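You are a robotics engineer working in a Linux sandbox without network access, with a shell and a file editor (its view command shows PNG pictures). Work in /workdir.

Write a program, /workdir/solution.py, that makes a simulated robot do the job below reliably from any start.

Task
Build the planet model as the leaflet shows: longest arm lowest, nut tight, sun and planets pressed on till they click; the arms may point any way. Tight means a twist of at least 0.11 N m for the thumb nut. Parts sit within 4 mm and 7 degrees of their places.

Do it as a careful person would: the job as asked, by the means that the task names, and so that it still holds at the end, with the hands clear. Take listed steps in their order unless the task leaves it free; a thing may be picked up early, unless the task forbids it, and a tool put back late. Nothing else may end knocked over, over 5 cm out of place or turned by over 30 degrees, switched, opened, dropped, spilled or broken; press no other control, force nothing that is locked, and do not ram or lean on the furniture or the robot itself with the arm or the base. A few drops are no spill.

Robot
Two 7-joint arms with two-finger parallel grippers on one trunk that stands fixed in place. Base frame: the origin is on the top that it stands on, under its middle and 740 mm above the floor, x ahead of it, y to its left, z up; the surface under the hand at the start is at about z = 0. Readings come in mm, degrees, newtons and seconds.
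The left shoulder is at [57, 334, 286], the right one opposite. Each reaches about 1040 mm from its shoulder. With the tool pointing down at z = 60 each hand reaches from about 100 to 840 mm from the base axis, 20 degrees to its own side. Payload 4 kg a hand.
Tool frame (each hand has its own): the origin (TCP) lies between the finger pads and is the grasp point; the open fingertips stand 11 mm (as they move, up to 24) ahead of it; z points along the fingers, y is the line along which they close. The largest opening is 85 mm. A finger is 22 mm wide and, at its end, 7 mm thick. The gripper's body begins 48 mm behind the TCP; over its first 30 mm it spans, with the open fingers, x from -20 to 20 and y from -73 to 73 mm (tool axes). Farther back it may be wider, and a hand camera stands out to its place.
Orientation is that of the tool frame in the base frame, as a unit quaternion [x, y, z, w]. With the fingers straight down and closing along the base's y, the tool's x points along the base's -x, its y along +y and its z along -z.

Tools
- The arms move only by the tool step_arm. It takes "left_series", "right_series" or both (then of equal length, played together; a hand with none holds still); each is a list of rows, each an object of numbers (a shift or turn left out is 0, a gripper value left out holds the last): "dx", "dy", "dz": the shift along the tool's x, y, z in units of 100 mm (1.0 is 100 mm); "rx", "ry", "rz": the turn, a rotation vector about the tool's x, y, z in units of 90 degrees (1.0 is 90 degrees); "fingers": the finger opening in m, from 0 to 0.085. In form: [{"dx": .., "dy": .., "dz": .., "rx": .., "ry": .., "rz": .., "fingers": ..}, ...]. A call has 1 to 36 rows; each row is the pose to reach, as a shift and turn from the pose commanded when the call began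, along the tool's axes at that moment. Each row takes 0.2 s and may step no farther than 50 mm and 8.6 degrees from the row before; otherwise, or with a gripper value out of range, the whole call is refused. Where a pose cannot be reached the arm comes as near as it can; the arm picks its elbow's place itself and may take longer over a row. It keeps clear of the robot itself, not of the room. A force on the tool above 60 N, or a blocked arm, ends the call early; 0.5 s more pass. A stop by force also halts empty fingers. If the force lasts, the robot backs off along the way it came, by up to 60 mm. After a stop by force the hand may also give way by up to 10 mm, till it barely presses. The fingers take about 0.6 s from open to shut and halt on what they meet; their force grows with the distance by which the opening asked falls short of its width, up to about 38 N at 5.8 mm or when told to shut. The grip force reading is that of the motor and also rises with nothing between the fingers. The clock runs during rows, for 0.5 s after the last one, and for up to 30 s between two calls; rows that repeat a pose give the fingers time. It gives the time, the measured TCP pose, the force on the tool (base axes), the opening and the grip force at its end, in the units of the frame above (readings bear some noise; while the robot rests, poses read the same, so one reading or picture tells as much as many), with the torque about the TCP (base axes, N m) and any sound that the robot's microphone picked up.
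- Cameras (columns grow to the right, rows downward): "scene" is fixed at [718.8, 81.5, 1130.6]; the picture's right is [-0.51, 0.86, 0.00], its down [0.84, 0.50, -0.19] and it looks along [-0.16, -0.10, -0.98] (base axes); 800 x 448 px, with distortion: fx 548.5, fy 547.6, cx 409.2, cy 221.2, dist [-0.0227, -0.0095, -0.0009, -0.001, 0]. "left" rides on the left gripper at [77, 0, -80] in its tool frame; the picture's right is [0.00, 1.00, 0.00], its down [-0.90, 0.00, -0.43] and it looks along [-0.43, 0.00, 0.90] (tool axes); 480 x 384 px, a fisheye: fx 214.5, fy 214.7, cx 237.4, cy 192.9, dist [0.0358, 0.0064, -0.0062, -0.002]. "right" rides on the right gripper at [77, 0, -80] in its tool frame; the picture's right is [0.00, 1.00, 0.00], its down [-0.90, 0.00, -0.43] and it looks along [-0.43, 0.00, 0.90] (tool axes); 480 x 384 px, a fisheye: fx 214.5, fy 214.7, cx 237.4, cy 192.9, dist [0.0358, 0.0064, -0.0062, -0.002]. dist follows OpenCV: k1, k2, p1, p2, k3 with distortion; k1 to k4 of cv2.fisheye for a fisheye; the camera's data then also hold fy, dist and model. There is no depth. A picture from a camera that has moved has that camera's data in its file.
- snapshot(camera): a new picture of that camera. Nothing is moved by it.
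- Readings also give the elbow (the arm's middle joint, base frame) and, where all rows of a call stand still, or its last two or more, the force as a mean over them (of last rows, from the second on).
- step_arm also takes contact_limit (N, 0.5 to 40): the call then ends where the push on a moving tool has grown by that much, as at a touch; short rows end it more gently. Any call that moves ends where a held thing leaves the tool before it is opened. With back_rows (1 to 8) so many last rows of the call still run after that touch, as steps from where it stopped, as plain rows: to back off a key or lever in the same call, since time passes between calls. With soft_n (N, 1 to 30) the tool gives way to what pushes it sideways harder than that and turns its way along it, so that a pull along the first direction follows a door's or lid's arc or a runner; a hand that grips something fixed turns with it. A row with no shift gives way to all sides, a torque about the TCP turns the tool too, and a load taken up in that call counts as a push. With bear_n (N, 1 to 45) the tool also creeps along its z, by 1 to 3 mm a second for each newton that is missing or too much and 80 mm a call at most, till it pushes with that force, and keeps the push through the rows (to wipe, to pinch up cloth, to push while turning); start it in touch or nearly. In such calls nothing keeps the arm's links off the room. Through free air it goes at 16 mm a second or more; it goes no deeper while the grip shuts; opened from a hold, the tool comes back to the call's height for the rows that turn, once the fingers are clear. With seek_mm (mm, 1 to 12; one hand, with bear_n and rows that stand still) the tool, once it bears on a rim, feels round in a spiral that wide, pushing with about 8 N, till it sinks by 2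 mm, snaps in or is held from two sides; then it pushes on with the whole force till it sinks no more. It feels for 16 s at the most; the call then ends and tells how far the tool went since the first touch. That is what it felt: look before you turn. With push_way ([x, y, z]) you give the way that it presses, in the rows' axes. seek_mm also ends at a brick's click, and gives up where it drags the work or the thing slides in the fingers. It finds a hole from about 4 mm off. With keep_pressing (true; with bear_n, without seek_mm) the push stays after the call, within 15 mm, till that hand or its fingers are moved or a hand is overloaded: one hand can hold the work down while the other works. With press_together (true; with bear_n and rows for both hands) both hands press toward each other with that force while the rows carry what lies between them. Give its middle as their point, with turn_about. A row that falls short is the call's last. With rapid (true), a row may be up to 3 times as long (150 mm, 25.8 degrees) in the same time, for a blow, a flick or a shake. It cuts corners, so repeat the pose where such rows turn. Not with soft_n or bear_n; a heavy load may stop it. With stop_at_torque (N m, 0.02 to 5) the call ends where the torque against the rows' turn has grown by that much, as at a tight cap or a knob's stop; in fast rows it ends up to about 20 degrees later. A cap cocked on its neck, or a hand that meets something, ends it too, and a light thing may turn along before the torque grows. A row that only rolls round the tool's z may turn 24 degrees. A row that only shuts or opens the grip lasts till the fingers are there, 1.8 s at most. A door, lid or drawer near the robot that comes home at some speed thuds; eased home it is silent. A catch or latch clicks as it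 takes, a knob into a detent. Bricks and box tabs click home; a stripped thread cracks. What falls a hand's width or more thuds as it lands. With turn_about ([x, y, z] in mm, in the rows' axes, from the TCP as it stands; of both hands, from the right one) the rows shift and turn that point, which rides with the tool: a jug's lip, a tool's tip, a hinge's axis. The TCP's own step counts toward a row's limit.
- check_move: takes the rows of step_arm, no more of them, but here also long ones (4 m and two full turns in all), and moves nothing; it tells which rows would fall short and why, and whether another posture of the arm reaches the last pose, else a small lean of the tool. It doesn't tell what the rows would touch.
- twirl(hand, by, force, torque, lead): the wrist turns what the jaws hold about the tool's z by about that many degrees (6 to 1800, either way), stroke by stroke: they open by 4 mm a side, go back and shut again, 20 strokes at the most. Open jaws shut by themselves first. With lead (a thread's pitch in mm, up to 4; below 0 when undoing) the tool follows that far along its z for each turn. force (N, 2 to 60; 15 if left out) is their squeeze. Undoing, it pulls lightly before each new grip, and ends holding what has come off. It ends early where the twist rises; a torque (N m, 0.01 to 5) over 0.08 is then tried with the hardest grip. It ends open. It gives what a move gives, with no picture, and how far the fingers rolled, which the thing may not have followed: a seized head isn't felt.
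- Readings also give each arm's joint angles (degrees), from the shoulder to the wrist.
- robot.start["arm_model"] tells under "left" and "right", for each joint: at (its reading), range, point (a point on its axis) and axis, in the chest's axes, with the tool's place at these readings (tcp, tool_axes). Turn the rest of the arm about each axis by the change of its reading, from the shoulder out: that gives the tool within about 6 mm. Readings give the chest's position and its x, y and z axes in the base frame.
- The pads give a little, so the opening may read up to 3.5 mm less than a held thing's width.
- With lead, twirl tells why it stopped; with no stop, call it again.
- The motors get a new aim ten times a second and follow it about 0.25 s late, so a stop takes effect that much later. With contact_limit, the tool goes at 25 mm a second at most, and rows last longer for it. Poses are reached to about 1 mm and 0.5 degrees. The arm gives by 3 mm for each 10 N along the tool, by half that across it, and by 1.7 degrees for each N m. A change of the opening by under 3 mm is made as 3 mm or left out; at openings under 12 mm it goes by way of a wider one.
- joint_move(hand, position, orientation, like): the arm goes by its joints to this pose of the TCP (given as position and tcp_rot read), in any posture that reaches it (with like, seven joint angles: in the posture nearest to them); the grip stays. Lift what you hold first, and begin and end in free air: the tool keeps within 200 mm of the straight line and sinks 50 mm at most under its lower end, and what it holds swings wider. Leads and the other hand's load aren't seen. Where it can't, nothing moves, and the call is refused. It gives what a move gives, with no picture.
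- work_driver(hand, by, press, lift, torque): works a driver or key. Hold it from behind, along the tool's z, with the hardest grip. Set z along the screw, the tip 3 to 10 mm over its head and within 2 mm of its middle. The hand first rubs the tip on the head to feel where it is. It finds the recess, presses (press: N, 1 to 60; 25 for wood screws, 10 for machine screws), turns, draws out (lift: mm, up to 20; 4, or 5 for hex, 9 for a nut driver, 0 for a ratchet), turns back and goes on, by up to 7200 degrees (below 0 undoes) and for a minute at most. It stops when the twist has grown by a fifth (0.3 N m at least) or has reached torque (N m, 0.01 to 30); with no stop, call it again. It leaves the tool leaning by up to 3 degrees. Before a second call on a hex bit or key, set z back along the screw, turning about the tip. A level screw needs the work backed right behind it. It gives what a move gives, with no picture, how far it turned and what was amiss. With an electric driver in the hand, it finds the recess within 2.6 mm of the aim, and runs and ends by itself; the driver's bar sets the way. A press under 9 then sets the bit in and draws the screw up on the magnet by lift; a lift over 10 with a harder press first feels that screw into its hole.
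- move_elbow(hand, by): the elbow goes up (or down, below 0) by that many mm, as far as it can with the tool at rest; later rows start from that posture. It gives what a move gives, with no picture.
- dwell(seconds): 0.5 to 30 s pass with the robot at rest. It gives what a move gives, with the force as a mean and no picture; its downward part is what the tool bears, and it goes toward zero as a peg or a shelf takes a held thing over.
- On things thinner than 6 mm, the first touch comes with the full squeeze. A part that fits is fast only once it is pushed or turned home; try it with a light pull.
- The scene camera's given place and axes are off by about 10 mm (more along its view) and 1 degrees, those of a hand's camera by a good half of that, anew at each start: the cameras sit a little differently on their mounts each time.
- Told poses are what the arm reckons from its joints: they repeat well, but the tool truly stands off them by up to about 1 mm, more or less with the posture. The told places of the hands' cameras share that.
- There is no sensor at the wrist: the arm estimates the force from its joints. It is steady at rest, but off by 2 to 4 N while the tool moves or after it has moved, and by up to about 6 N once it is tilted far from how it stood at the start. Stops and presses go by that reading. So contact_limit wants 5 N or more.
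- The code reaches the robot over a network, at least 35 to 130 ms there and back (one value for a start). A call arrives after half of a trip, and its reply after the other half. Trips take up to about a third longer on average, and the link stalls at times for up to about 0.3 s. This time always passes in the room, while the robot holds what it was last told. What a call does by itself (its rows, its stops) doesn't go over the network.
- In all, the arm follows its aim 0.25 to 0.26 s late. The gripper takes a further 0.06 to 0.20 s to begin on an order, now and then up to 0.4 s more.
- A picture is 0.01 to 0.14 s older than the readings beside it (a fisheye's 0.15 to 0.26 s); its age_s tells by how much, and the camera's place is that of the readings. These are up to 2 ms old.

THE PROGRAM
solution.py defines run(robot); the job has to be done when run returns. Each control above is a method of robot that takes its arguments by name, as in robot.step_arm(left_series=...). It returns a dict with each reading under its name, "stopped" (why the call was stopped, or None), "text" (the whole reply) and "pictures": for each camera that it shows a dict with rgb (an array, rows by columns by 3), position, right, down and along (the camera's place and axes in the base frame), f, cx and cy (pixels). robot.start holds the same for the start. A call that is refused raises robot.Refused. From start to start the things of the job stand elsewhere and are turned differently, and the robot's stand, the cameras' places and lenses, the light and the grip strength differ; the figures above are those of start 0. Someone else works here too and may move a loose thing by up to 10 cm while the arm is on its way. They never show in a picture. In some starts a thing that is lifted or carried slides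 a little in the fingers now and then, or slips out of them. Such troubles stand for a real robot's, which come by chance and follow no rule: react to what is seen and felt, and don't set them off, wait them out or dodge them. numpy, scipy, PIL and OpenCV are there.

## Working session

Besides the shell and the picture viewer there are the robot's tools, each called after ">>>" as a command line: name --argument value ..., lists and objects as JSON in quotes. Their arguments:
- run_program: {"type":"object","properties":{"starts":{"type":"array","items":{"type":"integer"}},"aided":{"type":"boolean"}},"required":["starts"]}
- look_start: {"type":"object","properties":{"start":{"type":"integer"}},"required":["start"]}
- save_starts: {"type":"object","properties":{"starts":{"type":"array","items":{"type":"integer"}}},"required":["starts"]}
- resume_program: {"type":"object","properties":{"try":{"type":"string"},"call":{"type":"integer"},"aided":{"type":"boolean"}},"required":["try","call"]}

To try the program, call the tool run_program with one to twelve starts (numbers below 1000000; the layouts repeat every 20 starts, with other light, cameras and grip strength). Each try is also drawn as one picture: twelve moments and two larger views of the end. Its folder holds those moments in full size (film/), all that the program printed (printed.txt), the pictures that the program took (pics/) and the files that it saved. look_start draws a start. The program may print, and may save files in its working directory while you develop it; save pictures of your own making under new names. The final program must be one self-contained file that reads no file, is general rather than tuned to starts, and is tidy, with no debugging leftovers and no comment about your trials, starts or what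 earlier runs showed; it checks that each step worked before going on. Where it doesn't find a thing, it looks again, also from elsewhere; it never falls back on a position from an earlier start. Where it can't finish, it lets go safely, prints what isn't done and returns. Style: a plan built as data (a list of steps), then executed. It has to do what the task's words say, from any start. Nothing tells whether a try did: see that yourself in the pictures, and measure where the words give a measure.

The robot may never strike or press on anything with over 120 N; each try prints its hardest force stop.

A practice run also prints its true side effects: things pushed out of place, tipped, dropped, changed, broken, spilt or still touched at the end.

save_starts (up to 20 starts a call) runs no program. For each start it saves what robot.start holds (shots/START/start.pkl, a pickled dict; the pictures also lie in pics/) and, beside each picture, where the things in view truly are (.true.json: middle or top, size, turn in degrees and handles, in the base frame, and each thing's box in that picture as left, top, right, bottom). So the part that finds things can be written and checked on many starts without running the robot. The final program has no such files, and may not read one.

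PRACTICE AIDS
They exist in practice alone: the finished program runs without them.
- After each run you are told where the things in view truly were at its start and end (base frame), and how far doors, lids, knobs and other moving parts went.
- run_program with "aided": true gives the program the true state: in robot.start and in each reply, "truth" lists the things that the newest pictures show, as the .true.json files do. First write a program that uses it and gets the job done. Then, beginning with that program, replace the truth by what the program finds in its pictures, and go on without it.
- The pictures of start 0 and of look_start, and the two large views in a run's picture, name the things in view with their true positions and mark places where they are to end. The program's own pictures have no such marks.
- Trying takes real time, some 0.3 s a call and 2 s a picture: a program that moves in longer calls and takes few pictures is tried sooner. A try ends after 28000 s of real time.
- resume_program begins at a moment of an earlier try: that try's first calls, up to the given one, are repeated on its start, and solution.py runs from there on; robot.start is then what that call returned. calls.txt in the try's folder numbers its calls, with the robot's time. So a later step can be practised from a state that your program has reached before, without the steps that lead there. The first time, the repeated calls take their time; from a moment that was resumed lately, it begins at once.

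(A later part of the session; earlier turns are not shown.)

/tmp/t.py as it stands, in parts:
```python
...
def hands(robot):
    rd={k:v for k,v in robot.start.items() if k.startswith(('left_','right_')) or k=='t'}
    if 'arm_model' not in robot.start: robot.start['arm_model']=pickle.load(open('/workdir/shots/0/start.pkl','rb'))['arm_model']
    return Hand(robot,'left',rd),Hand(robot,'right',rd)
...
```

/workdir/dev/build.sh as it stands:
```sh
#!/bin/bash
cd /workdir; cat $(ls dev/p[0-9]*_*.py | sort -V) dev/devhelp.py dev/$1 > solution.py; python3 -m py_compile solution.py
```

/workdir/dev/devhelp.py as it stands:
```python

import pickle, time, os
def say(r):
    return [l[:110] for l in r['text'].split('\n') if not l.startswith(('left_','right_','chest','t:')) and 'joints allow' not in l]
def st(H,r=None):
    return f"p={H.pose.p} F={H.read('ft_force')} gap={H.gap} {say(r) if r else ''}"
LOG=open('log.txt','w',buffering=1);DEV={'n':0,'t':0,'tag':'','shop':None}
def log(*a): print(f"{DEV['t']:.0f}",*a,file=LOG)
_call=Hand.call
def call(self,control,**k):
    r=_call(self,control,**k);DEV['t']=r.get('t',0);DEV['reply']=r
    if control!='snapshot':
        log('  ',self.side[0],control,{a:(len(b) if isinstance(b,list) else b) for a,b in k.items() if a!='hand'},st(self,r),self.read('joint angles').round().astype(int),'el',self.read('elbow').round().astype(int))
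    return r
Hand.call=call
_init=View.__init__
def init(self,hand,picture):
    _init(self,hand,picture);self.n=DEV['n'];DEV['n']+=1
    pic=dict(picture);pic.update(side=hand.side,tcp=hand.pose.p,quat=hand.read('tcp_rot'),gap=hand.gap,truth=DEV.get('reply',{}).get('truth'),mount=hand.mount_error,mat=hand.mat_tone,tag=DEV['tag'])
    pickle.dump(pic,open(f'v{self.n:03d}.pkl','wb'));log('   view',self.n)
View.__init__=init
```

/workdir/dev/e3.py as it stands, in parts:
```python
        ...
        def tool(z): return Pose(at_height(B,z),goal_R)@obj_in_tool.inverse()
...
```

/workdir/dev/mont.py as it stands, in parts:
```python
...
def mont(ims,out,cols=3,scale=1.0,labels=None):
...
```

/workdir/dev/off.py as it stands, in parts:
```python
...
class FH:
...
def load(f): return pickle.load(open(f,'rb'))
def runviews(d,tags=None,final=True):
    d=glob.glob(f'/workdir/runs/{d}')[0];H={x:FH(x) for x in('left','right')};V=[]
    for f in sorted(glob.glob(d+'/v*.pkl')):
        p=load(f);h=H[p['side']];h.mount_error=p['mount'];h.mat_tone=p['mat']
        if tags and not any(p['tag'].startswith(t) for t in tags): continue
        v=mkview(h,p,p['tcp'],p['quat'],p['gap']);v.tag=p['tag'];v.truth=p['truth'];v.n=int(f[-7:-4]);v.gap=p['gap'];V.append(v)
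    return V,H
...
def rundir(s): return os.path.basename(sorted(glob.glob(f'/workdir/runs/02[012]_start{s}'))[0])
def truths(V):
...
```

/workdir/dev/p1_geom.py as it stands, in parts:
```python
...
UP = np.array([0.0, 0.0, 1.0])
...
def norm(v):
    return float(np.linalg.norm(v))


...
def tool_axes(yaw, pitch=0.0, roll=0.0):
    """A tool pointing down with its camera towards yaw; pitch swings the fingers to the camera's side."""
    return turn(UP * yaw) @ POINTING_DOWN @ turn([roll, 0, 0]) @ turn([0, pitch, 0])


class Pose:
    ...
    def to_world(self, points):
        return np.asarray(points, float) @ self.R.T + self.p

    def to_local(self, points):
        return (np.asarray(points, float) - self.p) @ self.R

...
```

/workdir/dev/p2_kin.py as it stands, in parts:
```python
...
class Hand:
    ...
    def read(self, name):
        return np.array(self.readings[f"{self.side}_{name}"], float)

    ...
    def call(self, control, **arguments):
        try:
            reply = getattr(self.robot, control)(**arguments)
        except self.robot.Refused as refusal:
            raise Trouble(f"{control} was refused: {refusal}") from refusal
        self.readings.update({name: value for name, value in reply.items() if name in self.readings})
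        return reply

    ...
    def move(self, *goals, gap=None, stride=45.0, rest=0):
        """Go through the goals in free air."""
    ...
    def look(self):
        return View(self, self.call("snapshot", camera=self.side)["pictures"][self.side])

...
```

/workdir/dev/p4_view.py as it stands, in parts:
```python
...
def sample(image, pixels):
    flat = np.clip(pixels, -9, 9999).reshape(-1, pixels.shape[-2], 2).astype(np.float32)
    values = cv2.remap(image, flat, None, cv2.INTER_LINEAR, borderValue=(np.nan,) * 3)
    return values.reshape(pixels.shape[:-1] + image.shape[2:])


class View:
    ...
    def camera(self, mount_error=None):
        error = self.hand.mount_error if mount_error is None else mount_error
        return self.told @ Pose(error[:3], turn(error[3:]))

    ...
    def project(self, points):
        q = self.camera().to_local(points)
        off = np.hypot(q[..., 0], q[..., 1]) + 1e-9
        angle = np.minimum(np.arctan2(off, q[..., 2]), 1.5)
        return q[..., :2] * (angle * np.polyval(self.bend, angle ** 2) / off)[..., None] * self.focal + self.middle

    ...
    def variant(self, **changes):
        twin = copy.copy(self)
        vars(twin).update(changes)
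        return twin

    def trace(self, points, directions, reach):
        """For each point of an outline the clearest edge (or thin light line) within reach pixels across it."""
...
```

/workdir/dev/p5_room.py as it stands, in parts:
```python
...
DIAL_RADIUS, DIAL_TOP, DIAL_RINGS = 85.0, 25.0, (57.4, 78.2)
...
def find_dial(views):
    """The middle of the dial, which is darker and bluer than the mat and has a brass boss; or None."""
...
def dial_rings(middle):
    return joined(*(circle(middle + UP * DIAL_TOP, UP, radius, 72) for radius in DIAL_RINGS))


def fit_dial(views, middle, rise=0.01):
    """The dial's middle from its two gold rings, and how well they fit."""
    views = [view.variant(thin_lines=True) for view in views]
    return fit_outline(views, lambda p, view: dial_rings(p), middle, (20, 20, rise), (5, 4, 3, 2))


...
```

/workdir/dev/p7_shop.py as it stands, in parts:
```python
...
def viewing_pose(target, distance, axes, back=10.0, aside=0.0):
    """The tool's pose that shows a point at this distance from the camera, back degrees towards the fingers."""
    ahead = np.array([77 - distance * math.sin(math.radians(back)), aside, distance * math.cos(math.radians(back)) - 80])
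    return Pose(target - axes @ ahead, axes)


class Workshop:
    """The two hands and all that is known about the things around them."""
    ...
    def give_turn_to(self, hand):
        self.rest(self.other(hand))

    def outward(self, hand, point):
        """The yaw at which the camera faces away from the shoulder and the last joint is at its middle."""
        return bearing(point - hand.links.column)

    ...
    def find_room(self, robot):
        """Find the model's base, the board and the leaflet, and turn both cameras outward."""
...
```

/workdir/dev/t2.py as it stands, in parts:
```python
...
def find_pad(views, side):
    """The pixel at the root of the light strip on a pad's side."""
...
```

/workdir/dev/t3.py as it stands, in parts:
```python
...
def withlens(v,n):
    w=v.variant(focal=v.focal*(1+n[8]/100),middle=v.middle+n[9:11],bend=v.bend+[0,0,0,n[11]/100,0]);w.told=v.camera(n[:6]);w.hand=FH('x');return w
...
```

View /tmp/a.png

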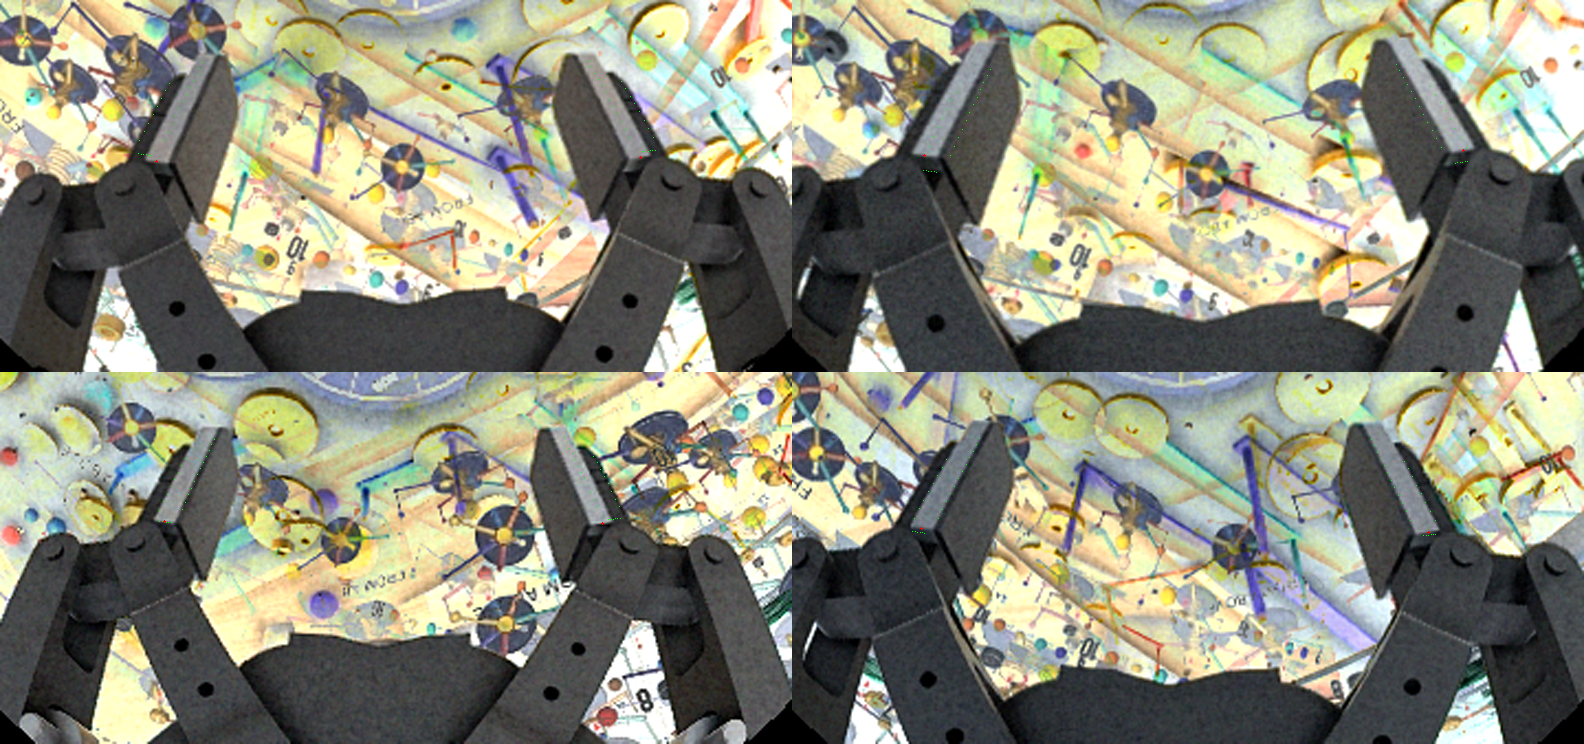

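```bash
cd /workdir/dev && cat > t4.py <<'E'
exec(open('t2.py').read().split('for s in range')[0])
ims=[]
for s,side in ((2,'right'),(18,'right'),(16,'left'),(16,'right')):
    V,H=runviews(rundir(s));vs=[v for v in V if v.hand.side==side and v.tag=='cal'];v=vs[0]
    y,z=np.meshgrid(np.arange(-95,95,0.25),np.arange(20,-85,-0.25))
    P=v.tool.to_world(np.stack([np.full_like(y,15),y,z],-1))
    im=np.nan_to_num(sample(np.median([w.whole for w in vs],0).astype(np.float32),v.project(P)));im=np.clip(im[...,::-1]*2.5,0,255).astype(np.uint8).copy()
    im[::80,::3]=(0,255,0);im[::3,60::80]=(0,255,0)
    ims.append(im);print(H[side].mount_error.round(2),v.tool.to_local(v.told.p).round(1),v.tool.to_local(v.eye).round(1),[w.tool.to_local(w.told.p).round(1) for w in vs[1:3]])
mont(ims,'/tmp/a.png',2)
E
python3 t4.py
```

```text
[-2.78 -0.73 -0.13  0.31  0.64  0.07] [ 77.    0.4 -80.2] [ 77.7  -2.4 -80. ] [array([ 77.1,   0.3, -80.1]), array([ 77.7,   0.2, -80.3])]
[-1.88 -2.72  6.61 -1.14  0.1   0.35] [ 77.4  -1.1 -80.2] [ 77.   -2.9 -73.1] [array([ 77.1,  -0.8, -80.2]), array([ 76.6,  -0.6, -79.6])]
[ 4.32  2.7   5.68  0.11  0.25 -0.07] [ 76.4   0.3 -78.9] [ 71.5   4.6 -74.9] [array([ 77.3,   0.6, -79.2]), array([ 77.3,   0.3, -79.2])]
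[ 9.   -7.82 -4.38 -1.03 -0.64  0.03] [ 77.3  -0.4 -80.3] [ 86.2   8.6 -80.9] [array([ 77. ,   0.4, -80.7]), array([ 77.3,  -0.1, -80.1])]
```

View /tmp/a.png

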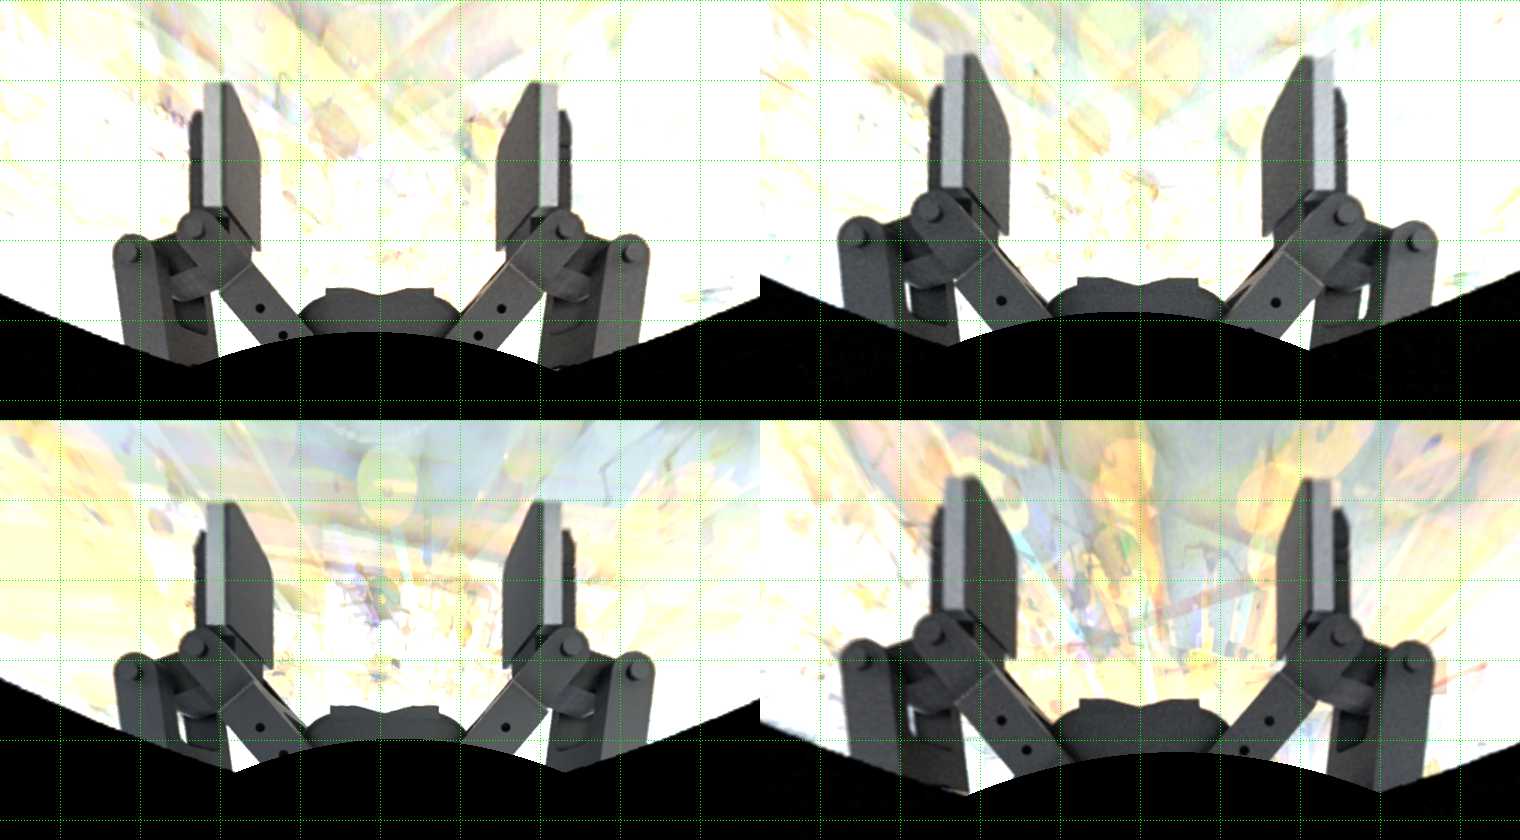

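```bash
cd /workdir/dev && head -c 1500 ../runs/021_start2/calls.txt; python3 - <<'E'
import pickle
p=pickle.load(open('/workdir/runs/021_start2/v015.pkl','rb'));print({k:v for k,v in p.items() if k not in('rgb','truth')})
E
cat ../runs/021_start2/pics/$(ls ../runs/021_start2/pics | grep json | grep -v true| tail -1); echo; cat > t5.py <<'E'
exec(open('t3.py').read().split('for s in range(0,20,2)')[0])
for s,side in ((2,'right'),(18,'right'),(16,'left'),(12,'right')):
    V,H=runviews(rundir(s));b=np.array(truths(V)['planet model base']['centre'])*[1,1,0]
    vs=[v for v in V if v.hand.side==side and v.tag=='cal'];h=H[side]
    pads=[find_pad(vs,sg)[0] for sg in(1,-1)];obs=[]
    for v in [v for v in V if v.hand.side==side and v.tag in('cal','survey')]:
        mid,q=fit_dial([v],b,20)
        if q>0.6:
            P,D=dial_rings(mid);px,nm,w=v.variant(thin_lines=True).trace(P,D,2);ok=w>0.3
            obs.append((v,(P-mid)[ok],px[ok],nm[ok]));r=((v.project(P)-px)*nm).sum(1)[ok]
            print('  ',v.n,v.tag,(mid-b).round(1),round(q,2),'dist',round(norm(v.eye-mid)),'rms',r.std().round(2),(v.tool.to_local(v.told.p)-[77,0,-80]).round(1))
    for f in(-4,-2,0,2,4):
        def res(n):
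            n=np.r_[n[:8],f,0,0,n[8]]
            return np.concatenate([((withlens(v,n).project(P+[n[6],n[7],0])-px)*nm).sum(1) for v,P,px,nm in obs])
        o=least_squares(res,np.r_[h.mount_error,b[:2],0]);n=np.r_[o.x[:8],f,0,0,o.x[8]];v=vs[0]
        print(s,side,f,o.x[[0,1,2,3,4,5,8]].round(2),o.fun.std().round(3),np.ravel([(withlens(v,n).project(v.tool.to_world([11,sg*(v.gap/2+4.9),-26.3]))-px) for sg,px in zip((1,-1),pads)]).round(1))
E
python3 t5.py
```

```text
1 8.3 s joint_move
2 8.5 s snapshot
3 16.4 s joint_move
4 16.5 s snapshot
5 20.8 s step_arm
6 23.6 s step_arm
7 23.7 s snapshot
8 26.9 s step_arm
9 27.0 s snapshot
10 28.5 s step_arm
11 28.6 s snapshot
12 30.2 s step_arm
13 30.4 s snapshot
14 32.8 s step_arm
15 32.9 s snapshot
16 35.5 s step_arm
17 35.6 s snapshot
18 39.5 s step_arm
19 39.6 s snapshot
20 42.4 s step_arm
21 42.5 s snapshot
22 44.9 s step_arm
23 45.0 s snapshot
24 47.2 s step_arm
25 47.4 s snapshot
26 49.6 s step_arm
27 54.4 s step_arm
28 54.6 s snapshot
29 57.0 s step_arm
30 57.1 s snapshot
31 59.3 s step_arm
32 59.4 s snapshot
33 61.6 s step_arm
34 61.8 s snapshot
35 64.2 s step_arm
36 64.3 s snapshot
37 67.7 s step_arm
38 67.8 s snapshot
39 71.5 s step_arm
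40 71.7 s snapshot
41 73.7 s step_arm
42 73.8 s snapshot
43 75.4 s step_arm
44 75.5 s snapshot
45 77.7 s step_arm
46 77.8 s snapshot
47 80.4 s step_arm
48 80.6 s snapshot
49 83.2 s step_arm
50 83.3 s snapshot
{'position': array([599.4, -68.7, 277.4]), 'right': array([ 0.5919, -0.8059,  0.    ]), 'down': array([-0.728 , -0.5346,  0.4291]), 'along': array([-0.3459, -0.2541, -0.9033]), 'f': 214.5, 'cx': 237.4, 'cy': 192.9, 'fy': 214.7, 'dist': array([ 0.0358,  0.0064, -0.0062, -0.002 ]), 'model': 'fisheye', 'age_s': 0.226, 'side': 'right', 'tcp': array([ 537.4, -114.1,  197. ]), 'quat': array([0.95 , 0.312, 0.002, 0.   ]), 'gap': 85.2, 'mount': array([0., 0., 0., 0., 0., 0.]), 'mat': array([ 4.57768035, -0.03850484, -0.01397395]), 'tag': 'cal'}
{"position": [633.1, -506.3, 285.1], "right": [-0.2923, -0.9563, 0.0014], "down": [-0.8618, 0.2641, 0.433], "along": [-0.4144, 0.1254, -0.9014], "f": 214.5, "cx": 237.4, "cy": 192.9, "fy": 214.7, "dist": [0.0358, 0.0064, -0.0062, -0.002], "model": "fisheye", "age_s": 0.229}
   14 cal [-0.6 -1.1 -0.6] 1.0 dist 286 rms 0.18 [-0.   0.4 -0.2]
   15 cal [-1.8  0.  -1.5] 0.99 dist 307 rms 0.17 [ 0.1  0.3 -0.1]
   16 cal [-0.3 -0.9  0.2] 1.0 dist 224 rms 0.16 [ 0.7  0.2 -0.3]
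   17 cal [-0.2 -1.4 -0.1] 0.99 dist 306 rms 0.3 [ 0.2 -0.1 -0.3]
   18 cal [-0.6 -1.  -0.9] 1.0 dist 285 rms 0.16 [ 0.4  0.1 -0.1]
   19 cal [-0.9 -0.9 -1.3] 1.0 dist 287 rms 0.2 [-0.3 -0.8  0.6]
   20 survey [-1.2 -1.3  1.4] 0.93 dist 314 rms 0.29 [ 0.3  0.1 -0.5]
   21 survey [-1.7 -1.2 -2.8] 0.97 dist 325 rms 0.27 [-0.2 -0.4 -0.5]
   22 survey [ 0.4  0.4 -8.6] 0.97 dist 410 rms 0.37 [-0.1 -0.4 -0.7]
   24 survey [-1.4  8.6 -9. ] 0.85 dist 596 rms 0.51 [-0.2 -0.6 -0.3]
   25 survey [-3.8  4.5 -7.9] 0.85 dist 591 rms 0.61 [-0.  -0.1 -0.5]
2 right -4 [-1.31  0.51  8.17  0.54  0.42 -0.22  2.4 ] 0.768 [  7.6  -0.4 -13.9  -2.7]
2 right -2 [-0.71 -0.35  3.54  0.33  0.27 -0.21  1.26] 0.715 [  2.6  -1.9 -10.4  -4.7]
2 right 0 [-0.06 -1.15 -1.1   0.15  0.11 -0.2   0.14] 0.73 [-2.  -3.4 -7.3 -6.5]
2 right 2 [ 0.63 -1.89 -5.73 -0.02 -0.05 -0.19 -0.97] 0.804 [-6.2 -4.7 -4.6 -8.2]
2 right 4 [  1.35  -2.58 -10.37  -0.17  -0.21  -0.18  -2.07] 0.918 [-10.1  -6.   -2.2  -9.9]
   14 cal [0.9 0.1 0. ] 1.0 dist 276 rms 0.18 [ 0.4 -1.1 -0.2]
   15 cal [0.  1.  0.1] 0.99 dist 298 rms 0.25 [ 0.1 -0.8 -0.2]
   16 cal [ 0.2 -0.1 -1.1] 1.0 dist 220 rms 0.19 [-0.4 -0.6  0.4]
   17 cal [ 0.8 -0.2  0. ] 0.99 dist 298 rms 0.25 [-0.2  0.2 -0.3]
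   18 cal [1.4 0.1 0.2] 0.99 dist 278 rms 0.18 [-0.2 -0.8  0.3]
   19 cal [ 0.9 -0.  -0. ] 1.0 dist 277 rms 0.18 [-0.1 -0.2 -0.1]
   20 survey [ 0.4  1.2 -1.3] 0.97 dist 316 rms 0.21 [ 0.1 -0.1 -0.4]
   21 survey [1.6 3.3 0.8] 0.96 dist 320 rms 0.21 [-0.9  0.2 -0.2]
   22 survey [ 1.2  0.9 -0.6] 0.98 dist 404 rms 0.3 [-0.5 -0.2  0.4]
   24 survey [ 1.3 -7.4  4.4] 0.92 dist 576 rms 0.43 [-0.2  0.2  0.3]
   25 survey [ 1.5 -0.1  3. ] 0.82 dist 581 rms 0.54 [-0.3 -0.1 -0.4]
18 right -4 [-3.79  0.84 15.9  -0.38  0.65  0.24  1.94] 0.952 [10.9  4.  -4.7  7.7]
18 right -2 [-3.25 -0.27 11.4  -0.64  0.5   0.26  0.82] 0.768 [ 5.2  2.8 -0.6  5.6]
18 right 0 [-2.66 -1.3   6.91 -0.86  0.35  0.28 -0.29] 0.63 [-0.1  1.6  2.9  3.7]
18 right 2 [-2.03 -2.26  2.43 -1.07  0.2   0.29 -1.39] 0.563 [-4.8  0.4  6.   1.8]
18 right 4 [-1.36 -3.16 -2.04 -1.25  0.04  0.3  -2.48] 0.582 [-9.2 -0.7  8.6  0. ]
   4 cal [-1.8  0.4  0.3] 1.0 dist 279 rms 0.16 [-0.6  0.3  1.1]
   5 cal [-1.9  0.4 -0.5] 0.98 dist 304 rms 0.24 [0.3 0.6 0.8]
   6 cal [-1.5 -0.1  0.8] 1.0 dist 219 rms 0.13 [0.3 0.3 0.8]
   7 cal [-1.9  0.5 -0.2] 0.98 dist 296 rms 0.24 [-0.2  0.3  1. ]
   8 cal [-2.6 -0.1  0.6] 1.0 dist 279 rms 0.16 [0.1 1.2 0.8]
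   9 cal [-1.4  0.7 -1.6] 1.0 dist 281 rms 0.17 [ 0.4 -0.3  1. ]
   10 survey [-3.   0.6 -1. ] 1.0 dist 307 rms 0.13 [0.1 0.5 1. ]
   11 survey [-2.1 -1.  -0.8] 0.99 dist 390 rms 0.18 [-0.3  0.8  1. ]
   12 survey [-1.9  0.5  0.9] 0.96 dist 394 rms 0.16 [0.1 0.6 0.7]
   14 survey [-1.1 -0.2 -0.5] 0.88 dist 568 rms 0.39 [-0.3  0.4  1. ]
16 left -4 [ 5.32  4.68 14.97  0.62 -0.02 -0.05  2.08] 0.517 [ 10.7   0.2 -16.   -1.9]
16 left -2 [ 4.65  3.69 10.33  0.38  0.15 -0.06  1.06] 0.392 [ 6.5 -1.9 -9.7 -2.9]
16 left 0 [ 3.98  2.76  5.71  0.15  0.3  -0.06  0.03] 0.403 [ 3.  -3.8 -3.9 -4. ]
16 left 2 [ 3.3   1.89  1.12 -0.05  0.46 -0.07 -0.99] 0.533 [-0.2 -5.6  1.2 -5.1]
16 left 4 [ 2.61  1.08 -3.46 -0.23  0.61 -0.07 -2.02] 0.713 [-2.9 -7.3  6.  -6.2]
   16 cal [ 0.3 -0.1  0.5] 1.0 dist 283 rms 0.17 [-0.4  0.2 -0.1]
   17 cal [0.4 0.3 0.2] 0.99 dist 304 rms 0.23 [ 0.1  0.2 -0. ]
   18 cal [-0.2 -0.2 -1. ] 1.0 dist 222 rms 0.15 [-0.2  0.1  0.1]
   19 cal [ 0.5 -0.2 -0.4] 0.99 dist 302 rms 0.22 [-0.3 -0.3 -0.8]
   20 cal [0.6 0.1 0.6] 1.0 dist 281 rms 0.19 [ 0.4  0.3 -0.1]
   21 cal [ 0.2 -0.1  0.6] 1.0 dist 283 rms 0.17 [ 0.2  0.  -0.2]
   22 survey [-0.   0.9 -0.5] 0.99 dist 403 rms 0.26 [ 0.3  0.  -0. ]
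   25 survey [-0.5  2.7 -1. ] 0.86 dist 580 rms 0.51 [ 0.2 -0.1 -0.4]
12 right -4 [-0.17 -0.93 10.79  0.08  0.52 -0.06  1.95] 0.75 [10.7  2.3 -6.5  4.6]
12 right -2 [ 0.55 -1.82  6.27 -0.12  0.34 -0.05  0.88] 0.526 [ 5.5  0.9 -3.   2.5]
12 right 0 [ 1.28 -2.56  1.8  -0.28  0.16 -0.05 -0.21] 0.347 [ 0.8 -0.7 -0.   0.4]
12 right 2 [ 2.01 -3.16 -2.64 -0.41 -0.   -0.05 -1.31] 0.289 [-3.4 -2.2  2.6 -1.6]
12 right 4 [ 2.73 -3.63 -7.04 -0.51 -0.17 -0.05 -2.42] 0.39 [-7.2 -3.8  4.9 -3.6]
```

```bash
cd /workdir/dev && python3 - <<'E'
import pickle
for s in (0,1,2,7):
    S=pickle.load(open(f'/workdir/shots/{s}/start.pkl','rb'));p=S['pictures']['scene'];print({k:v for k,v in p.items() if k not in('rgb',)},S['chest position'])
E
cat > t5.py <<'E'
exec(open('t2.py').read().split('for s in range')[0])
def withlens(v,n):
    w=v.variant(focal=v.focal*(1+np.array([n[8],n[8]+n[13]])/100),middle=v.middle+n[9:11],bend=v.bend+[0,0,n[12]/100,n[11]/100,0]);w.told=v.camera(n[:6]);w.hand=FH('x');return w
for s,side in ((2,'right'),(2,'left'),(18,'right'),(16,'left'),(12,'right'),(12,'left'),(6,'right'),(0,'right'),(0,'left')):
    V,H=runviews(rundir(s));b=np.array(truths(V)['planet model base']['centre'])*[1,1,0]
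    vs=[v for v in V if v.hand.side==side and v.tag=='cal'];h=H[side]
    pads=[find_pad(vs,sg)[0] for sg in(1,-1)];obs=[]
    for v in [v for v in V if v.hand.side==side]:
        mid,q=fit_dial([v],b,20)
        if q>0.6:
            P,D=dial_rings(mid);px,nm,w=v.variant(thin_lines=True).trace(P,D,2);ok=w>0.3
            obs.append((v,(P-mid)[ok],px[ok],nm[ok]))
    N=len(obs)
    def res(n,sp,pw):
        r=[((withlens(v,n).project(P+[n[6],n[7],0]+n[14+3*k:17+3*k])-px)*nm).sum(1) for k,(v,P,px,nm) in enumerate(obs)]
        v=vs[0];pr=[(withlens(v,n).project(v.tool.to_world([11,sg*(v.gap/2+4.9),-26.3]))-px) for sg,px in zip((1,-1),pads)]
        return np.r_[np.concatenate(r),(n-n0)/sp,np.ravel(pr)*pw]
    n0=np.r_[np.zeros(6),b[:2],np.zeros(6+3*N)]
    for pw in (0.001,4):
        sp=np.r_[8,8,12,1,1,1,99,99,9,9,9,9,3,2,np.full(3*N,0.6)];o=least_squares(res,n0,args=(sp,pw))
        print(s,side[0],N,(o.x-n0)[:14].round(2),'rms',o.fun[:-4-len(n0)].std().round(3),(o.fun[-4:]/pw).round(1),'slack',o.x[14:].std().round(2))
E
python3 t5.py
```

```text
{'position': array([ 718.8,   81.5, 1130.6]), 'right': array([-0.5136,  0.8581,  0.    ]), 'down': array([ 0.8421,  0.504 , -0.1918]), 'along': array([-0.1646, -0.0985, -0.9814]), 'f': 548.5, 'cx': 409.2, 'cy': 221.2, 'fy': 547.6, 'dist': array([-0.0227, -0.0095, -0.0009, -0.001 ,  0.    ]), 'model': 'radial', 'age_s': 0.038} [0.2, -0.1, 285.6]
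{'position': array([ 769.3, -174.4, 1067.5]), 'right': array([0.4075, 0.9132, 0.    ]), 'down': array([ 0.8659, -0.3864, -0.3175]), 'along': array([-0.29  ,  0.1294, -0.9483]), 'f': 570.1, 'cx': 409.2, 'cy': 221.2, 'fy': 569.3, 'dist': array([-0.0227, -0.0095, -0.0009, -0.001 ,  0.    ]), 'model': 'radial', 'age_s': 0.051} [0.1, -0.0, 285.9]
{'position': array([ 883.8,  184.9, 1127.5]), 'right': array([-0.4845,  0.8748,  0.    ]), 'down': array([ 0.804 ,  0.4453, -0.3942]), 'along': array([-0.3448, -0.191 , -0.919 ]), 'f': 568.8, 'cx': 409.2, 'cy': 221.2, 'fy': 567.9, 'dist': array([-0.0227, -0.0095, -0.0009, -0.001 ,  0.    ]), 'model': 'radial', 'age_s': 0.085} [0.0, 0.0, 285.9]
{'position': array([ 867.8, -141.2, 1025.5]), 'right': array([0.3131, 0.9497, 0.    ]), 'down': array([ 0.8773, -0.2892, -0.383 ]), 'along': array([-0.3638,  0.1199, -0.9237]), 'f': 565.7, 'cx': 409.2, 'cy': 221.2, 'fy': 564.9, 'dist': array([-0.0227, -0.0095, -0.0009, -0.001 ,  0.    ]), 'model': 'radial', 'age_s': 0.1} [0.1, -0.0, 285.7]
2 r 13 [-1.36 -2.5  -0.22 -0.55  0.53 -0.02 -0.97 -1.1  -0.29  0.64  1.14 -0.8   0.9  -0.1 ] rms 0.281 [-0.2 -2.4 -5.  -3.8] slack 0.74
2 r 13 [-2.99 -5.17 -1.8  -0.59  0.53  0.06 -0.71 -0.58  0.22 -0.17 -0.23 -1.62  1.25  0.09] rms 0.286 [ 0.   0.  -0.1 -0.1] slack 0.81
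2 l 10 [ 0.84 -2.37 -7.54  0.35 -0.11  0.06 -0.58 -1.01  0.17  1.12 -3.03 -0.17  0.07 -0.23] rms 0.246 [-0.9 -2.2 -4.1 -2.4] slack 0.38
2 l 10 [-0.94 -4.37 -8.89  0.26 -0.51 -0.03  0.13 -0.88  0.63 -1.24 -3.74 -0.75  0.51 -0.17] rms 0.253 [-0.  -0.1 -0.1  0. ] slack 0.48
18 r 13 [-1.49  0.4   6.35 -0.45  0.04  0.25  0.65  0.36  0.55 -0.17 -0.2  -1.01  0.61 -0.05] rms 0.246 [-1.1 -0.7  0.8  0.2] slack 0.53
18 r 13 [-1.67  0.69  7.26 -0.59 -0.25  0.16  0.51  0.41  0.2  -1.38  0.53 -0.76  0.56 -0.04] rms 0.246 [-0.1 -0.2  0.   0.2] slack 0.54
16 l 12 [ 4.43  1.43  6.03  0.5   0.16 -0.12 -1.68  0.11 -0.08 -0.23 -2.19 -0.19  0.1  -0.1 ] rms 0.207 [ 2.1 -1.3 -4.5 -2.3] slack 0.39
16 l 12 [ 3.88 -0.43  3.54  0.09  0.29 -0.08 -1.22  0.05  0.74  0.08 -1.7  -1.06  0.52  0.1 ] rms 0.211 [ 0.1  0.1 -0.1 -0.2] slack 0.49
12 r 10 [ 1.63 -2.08  0.8   0.04 -0.09 -0.04  0.36  0.08  0.7  -0.68 -0.69 -0.97  0.29  0.03] rms 0.251 [-0.  -1.6 -0.  -0.9] slack 0.2
12 r 10 [ 1.48 -2.62  1.2  -0.21 -0.29 -0.13  0.32  0.18  0.5  -1.55 -0.03 -0.99  0.42  0.09] rms 0.251 [-0.  -0.2 -0.   0.1] slack 0.26
12 l 13 [ 0.79  7.82 -1.64  0.12 -0.06  0.61  0.37 -1.12 -0.17 -0.3  -0.6  -0.24  0.27 -0.04] rms 0.252 [ 0.1 -1.4 -3.7 -1.1] slack 0.37
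12 l 13 [-0.39  6.56 -3.5   0.09 -0.41  0.52  0.84 -0.94  0.48 -2.23 -1.16 -0.72  0.39  0.04] rms 0.255 [-0.  -0.1 -0.1  0.1] slack 0.42
6 r 12 [-2.52 -1.77  1.88 -0.41 -0.16 -0.73 -0.81  0.39 -0.07 -0.07 -0.62 -0.84  0.56 -0.1 ] rms 0.209 [ 2.8  1.8 -1.7  2.3] slack 0.5
6 r 12 [-2.3  -1.59 -0.84 -0.55 -0.21 -0.76 -0.74  0.27  0.78 -0.3  -0.06 -1.04  0.36  0.02] rms 0.212 [ 0.1 -0.1 -0.1  0.2] slack 0.55
0 r 14 [  2.96  -4.04 -13.35   0.19   0.28  -0.1   -0.22  -0.12   0.41   0.21   1.07  -0.3    0.12  -0.06] rms 0.273 [ 0.6 -2.6 -1.7 -2.7] slack 0.34
0 r 14 [  2.6   -6.13 -14.19   0.15   0.34  -0.08   0.11   0.14   0.69   0.22   0.17  -0.8    0.36   0.07] rms 0.276 [ 0.  -0.2 -0.1  0. ] slack 0.4
0 l 10 [ 0.6   1.51  8.45  0.19 -0.78 -0.83 -0.57 -0.6  -0.29  0.13 -0.42 -0.01 -0.   -0.12] rms 0.25 [-0.4  0.7 -4.7 -0.3] slack 0.23
0 l 10 [-0.84  0.94  6.62 -0.07 -0.99 -0.84 -0.19 -0.28  0.37 -1.27  0.15 -0.6   0.28 -0.03] rms 0.253 [-0.   0.  -0.1 -0. ] slack 0.34
```

```bash
cd /workdir/dev && cat > e6.py <<'E'
def run(robot):
    shop=Workshop(robot);views=shop.find_room(robot);h=shop.hands[1];shop.give_turn_to(h);dial=shop.post+UP*DIAL_TOP
    np.set_printoptions(suppress=True)
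    for i,(yaw,pitch,distance,back,aside) in enumerate(((70,0,260,10,0),(0,0,260,15,-110),(0,0,200,0,0),(0,0,260,15,110),(0,25,260,15,0),(-70,0,260,10,0))*2):
        pose=viewing_pose(dial,distance,tool_axes(shop.outward(h,dial)+yaw,pitch),back,aside)
        h.move(pose,rest=0 if i<6 else 2);p0=h.pose;out=[]
        for k in range(3):
            v=h.look();has='right_position' in DEV['reply']
            mid=fit_dial([v],find_dial([v]) if k==0 else mid,20)[0]
            out.append(f"{(v.tool.p-p0.p).round(1)} cam{(v.tool.to_local(v.told.p)-[77,0,-80]).round(1)} dial{mid.round(1)}")
            h.call('dwell',seconds=0.5)
        print(i,has,(p0.p-pose.p).round(1),' | '.join(out))
E
./build.sh e6.py
```

```text
(no output)
```

>>> run_program --starts '[2]' --aided true

```text
start 2: the program ran to its end; ended at 96 s after 89 calls; force stops 0; side effects: none; picture: runs/023_start2/film.png
truly, at the start (base frame, mm): planet model base middle [480.0, -20.0, 74.0], turned 90.0 degrees; planet arm middle [379.0, -285.0, 52.0], turned 90.0 degrees; planet arm middle [437.0, -251.0, 47.0], turned -90.0 degrees; planet arm middle [345.0, -485.0, 35.0], turned -164.0 degrees; planet arm middle [620.0, -188.0, 38.0], turned 5.0 degrees; planet arm middle [625.0, -443.0, 30.0], turned 55.0 degrees; planet arm middle [379.0, 142.0, 29.0], turned 90.0 degrees; planet arm middle [340.0, 371.0, 25.0], turned -172.0 degrees; planet arm middle [638.0, 19.0, 20.0], turned 0.0 degrees; brass collar middle [662.0, 181.0, 10.0], turned -83.0 degrees; model neptune ball middle [422.0, 231.0, 18.0], turned -93.0 degrees; model uranus ball middle [471.0, 406.0, 9.0], turned 43.0 degrees; model saturn ball middle [362.0, 280.0, 20.0], turned -114.0 degrees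; model jupiter ball middle [600.0, 372.0, 23.0], turned 177.0 degrees; model mars ball middle [413.0, 293.0, 15.0], turned -24.0 degrees; model earth ball middle [352.0, -40.0, 17.0], turned -93.0 degrees
truly, at the end (base frame, mm): planet model base middle [480.0, -20.0, 74.0], turned 90.0 degrees; planet arm middle [379.0, -285.0, 52.0], turned 90.0 degrees; planet arm middle [437.0, -251.0, 47.0], turned -90.0 degrees; planet arm middle [345.0, -485.0, 35.0], turned -164.0 degrees; planet arm middle [620.0, -188.0, 38.0], turned 5.0 degrees; planet arm middle [625.0, -443.0, 30.0], turned 55.0 degrees; planet arm middle [379.0, 142.0, 29.0], turned 90.0 degrees; planet arm middle [340.0, 371.0, 25.0], turned -172.0 degrees; planet arm middle [638.0, 19.0, 20.0], turned 0.0 degrees; brass collar middle [662.0, 181.0, 10.0], turned -83.0 degrees; model neptune ball middle [422.0, 231.0, 18.0], turned -93.0 degrees; model uranus ball middle [471.0, 406.0, 9.0], turned 43.0 degrees; model saturn ball middle [362.0, 280.0, 20.0], turned -114.0 degrees; model jupiter ball middle [600.0, 372.0, 23.0], turned 177.0 degrees; model mars ball middle [413.0, 293.0, 15.0], turned -24.0 degrees; model earth ball middle [352.0, -40.0, 17.0], turned -93.0 degrees
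0 False [ 0.8 -0.2 -0.9] [0. 0. 0.] cam[ 0.   0.1 -0.4] dial[478.9 -23.2  -0.6] | [-0.1 -0.3  0.3] cam[ 0.1  0.1 -0.4] dial[479.6 -23.2  -0.2] | [-0.1 -0.3  0.3] cam[ 0.1  0.1 -0.5] dial[479.6 -23.2  -0.1]
1 False [ 0.2 -0.2 -0.3] [0. 0. 0.] cam[ 0.3 -0.6 -0. ] dial[476.9 -22.3  -0.2] | [-0.3  0.4  0.2] cam[ 0.3 -0.1 -0.2] dial[477.2 -21.9   0.4] | [-0.3  0.4  0.2] cam[ 0.3 -0.1 -0.2] dial[477.2 -21.9   0.5]
2 False [-0.2 -0.7 -0.2] [0. 0. 0.] cam[ 0.7  0.4 -0.5] dial[476.7 -22.9   0.4] | [0.2 0.1 0.1] cam[ 0.3  0.1 -0.3] dial[477.3 -22.8   0.4] | [0.2 0.1 0.1] cam[ 0.3  0.1 -0.3] dial[477.3 -22.8   0.4]
3 False [-0.8  0.4 -0.2] [0. 0. 0.] cam[ 0.4 -0.1 -0.8] dial[478.1 -22.7  -1.2] | [-0.1  0.1  0.3] cam[ 0.5  0.  -0.2] dial[477.8 -22.8  -1.1] | [-0.1  0.1  0.3] cam[ 0.5  0.  -0.1] dial[477.8 -22.8  -1.1]
4 False [-0.2 -0.5  1.3] [0. 0. 0.] cam[ 0.3 -0.3  0.3] dial[477.3 -21.9  -1.6] | [ 0.   0.2 -0.4] cam[ 0.3 -0.2 -0.1] dial[477.2 -21.9  -1.3] | [ 0.   0.2 -0.3] cam[ 0.2 -0.2  0. ] dial[477.2 -21.9  -1.4]
5 False [ 0.9  0.6 -0.1] [0. 0. 0.] cam[ 0.2 -0.2  0.2] dial[476.4 -20.2  -0.6] | [-0.3 -0.5  0. ] cam[ 0.1 -0.2 -0. ] dial[477.3 -19.6  -0.3] | [-0.3 -0.5 -0.1] cam[ 0.1 -0.2 -0. ] dial[477.3 -19.6  -0.3]
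6 False [ 0.  -0.5 -0.3] [0. 0. 0.] cam[ 0.2  0.4 -0.3] dial[479.9 -23.    0.1] | [0.1 0.1 0.1] cam[ 0.2  0.7 -0.3] dial[479.9 -23.1   0. ] | [0.1 0.1 0.1] cam[ 0.2  0.7 -0.3] dial[479.9 -23.1   0. ]
7 False [ 0.   0.6 -0.5] [0. 0. 0.] cam[ 0.1 -0.1 -0.1] dial[477.  -22.    0.3] | [ 0.1 -0.1  0.2] cam[ 0.2 -0.2  0.1] dial[477.  -21.9   0.2] | [ 0.1 -0.1  0.2] cam[ 0.2 -0.2  0.1] dial[477.  -21.9   0.2]
8 False [-0.4 -0.6  0.3] [0. 0. 0.] cam[ 0.3  0.1 -0.1] dial[477.4 -23.    0.4] | [ 0.3  0.  -0.1] cam[ 0.1  0.  -0.2] dial[477.1 -22.9   0.4] | [0.3 0.  0. ] cam[ 0.1  0.  -0.1] dial[477.2 -22.9   0.4]
9 False [-0.2  0.2 -0.2] [0. 0. 0.] cam[ 0.1  0.2 -0.5] dial[477.8 -22.7  -0.7] | [ 0.  -0.1  0.1] cam[ 0.   0.1 -0.5] dial[477.6 -22.7  -0.7] | [ 0.  -0.1  0.1] cam[ 0.   0.1 -0.5] dial[477.6 -22.7  -0.7]
10 False [ 0.3 -0.4  0.6] [0. 0. 0.] cam[ 0.5 -0.2  0.2] dial[477.4 -22.1  -1.5] | [ 0.   0.2 -0.2] cam[ 0.3 -0.2  0. ] dial[477.5 -22.1  -1.3] | [ 0.   0.2 -0.2] cam[ 0.4 -0.2  0.1] dial[477.6 -22.1  -1.3]
11 False [-0.4  0.2 -0.5] [0. 0. 0.] cam[ 0.1 -0.1 -0. ] dial[477.3 -19.9  -0.3] | [0.  0.  0.2] cam[-0.1 -0.  -0.1] dial[477.4 -19.8  -0.3] | [0.  0.  0.1] cam[ 0.1 -0.1 -0. ] dial[477.4 -19.8  -0.4]
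```

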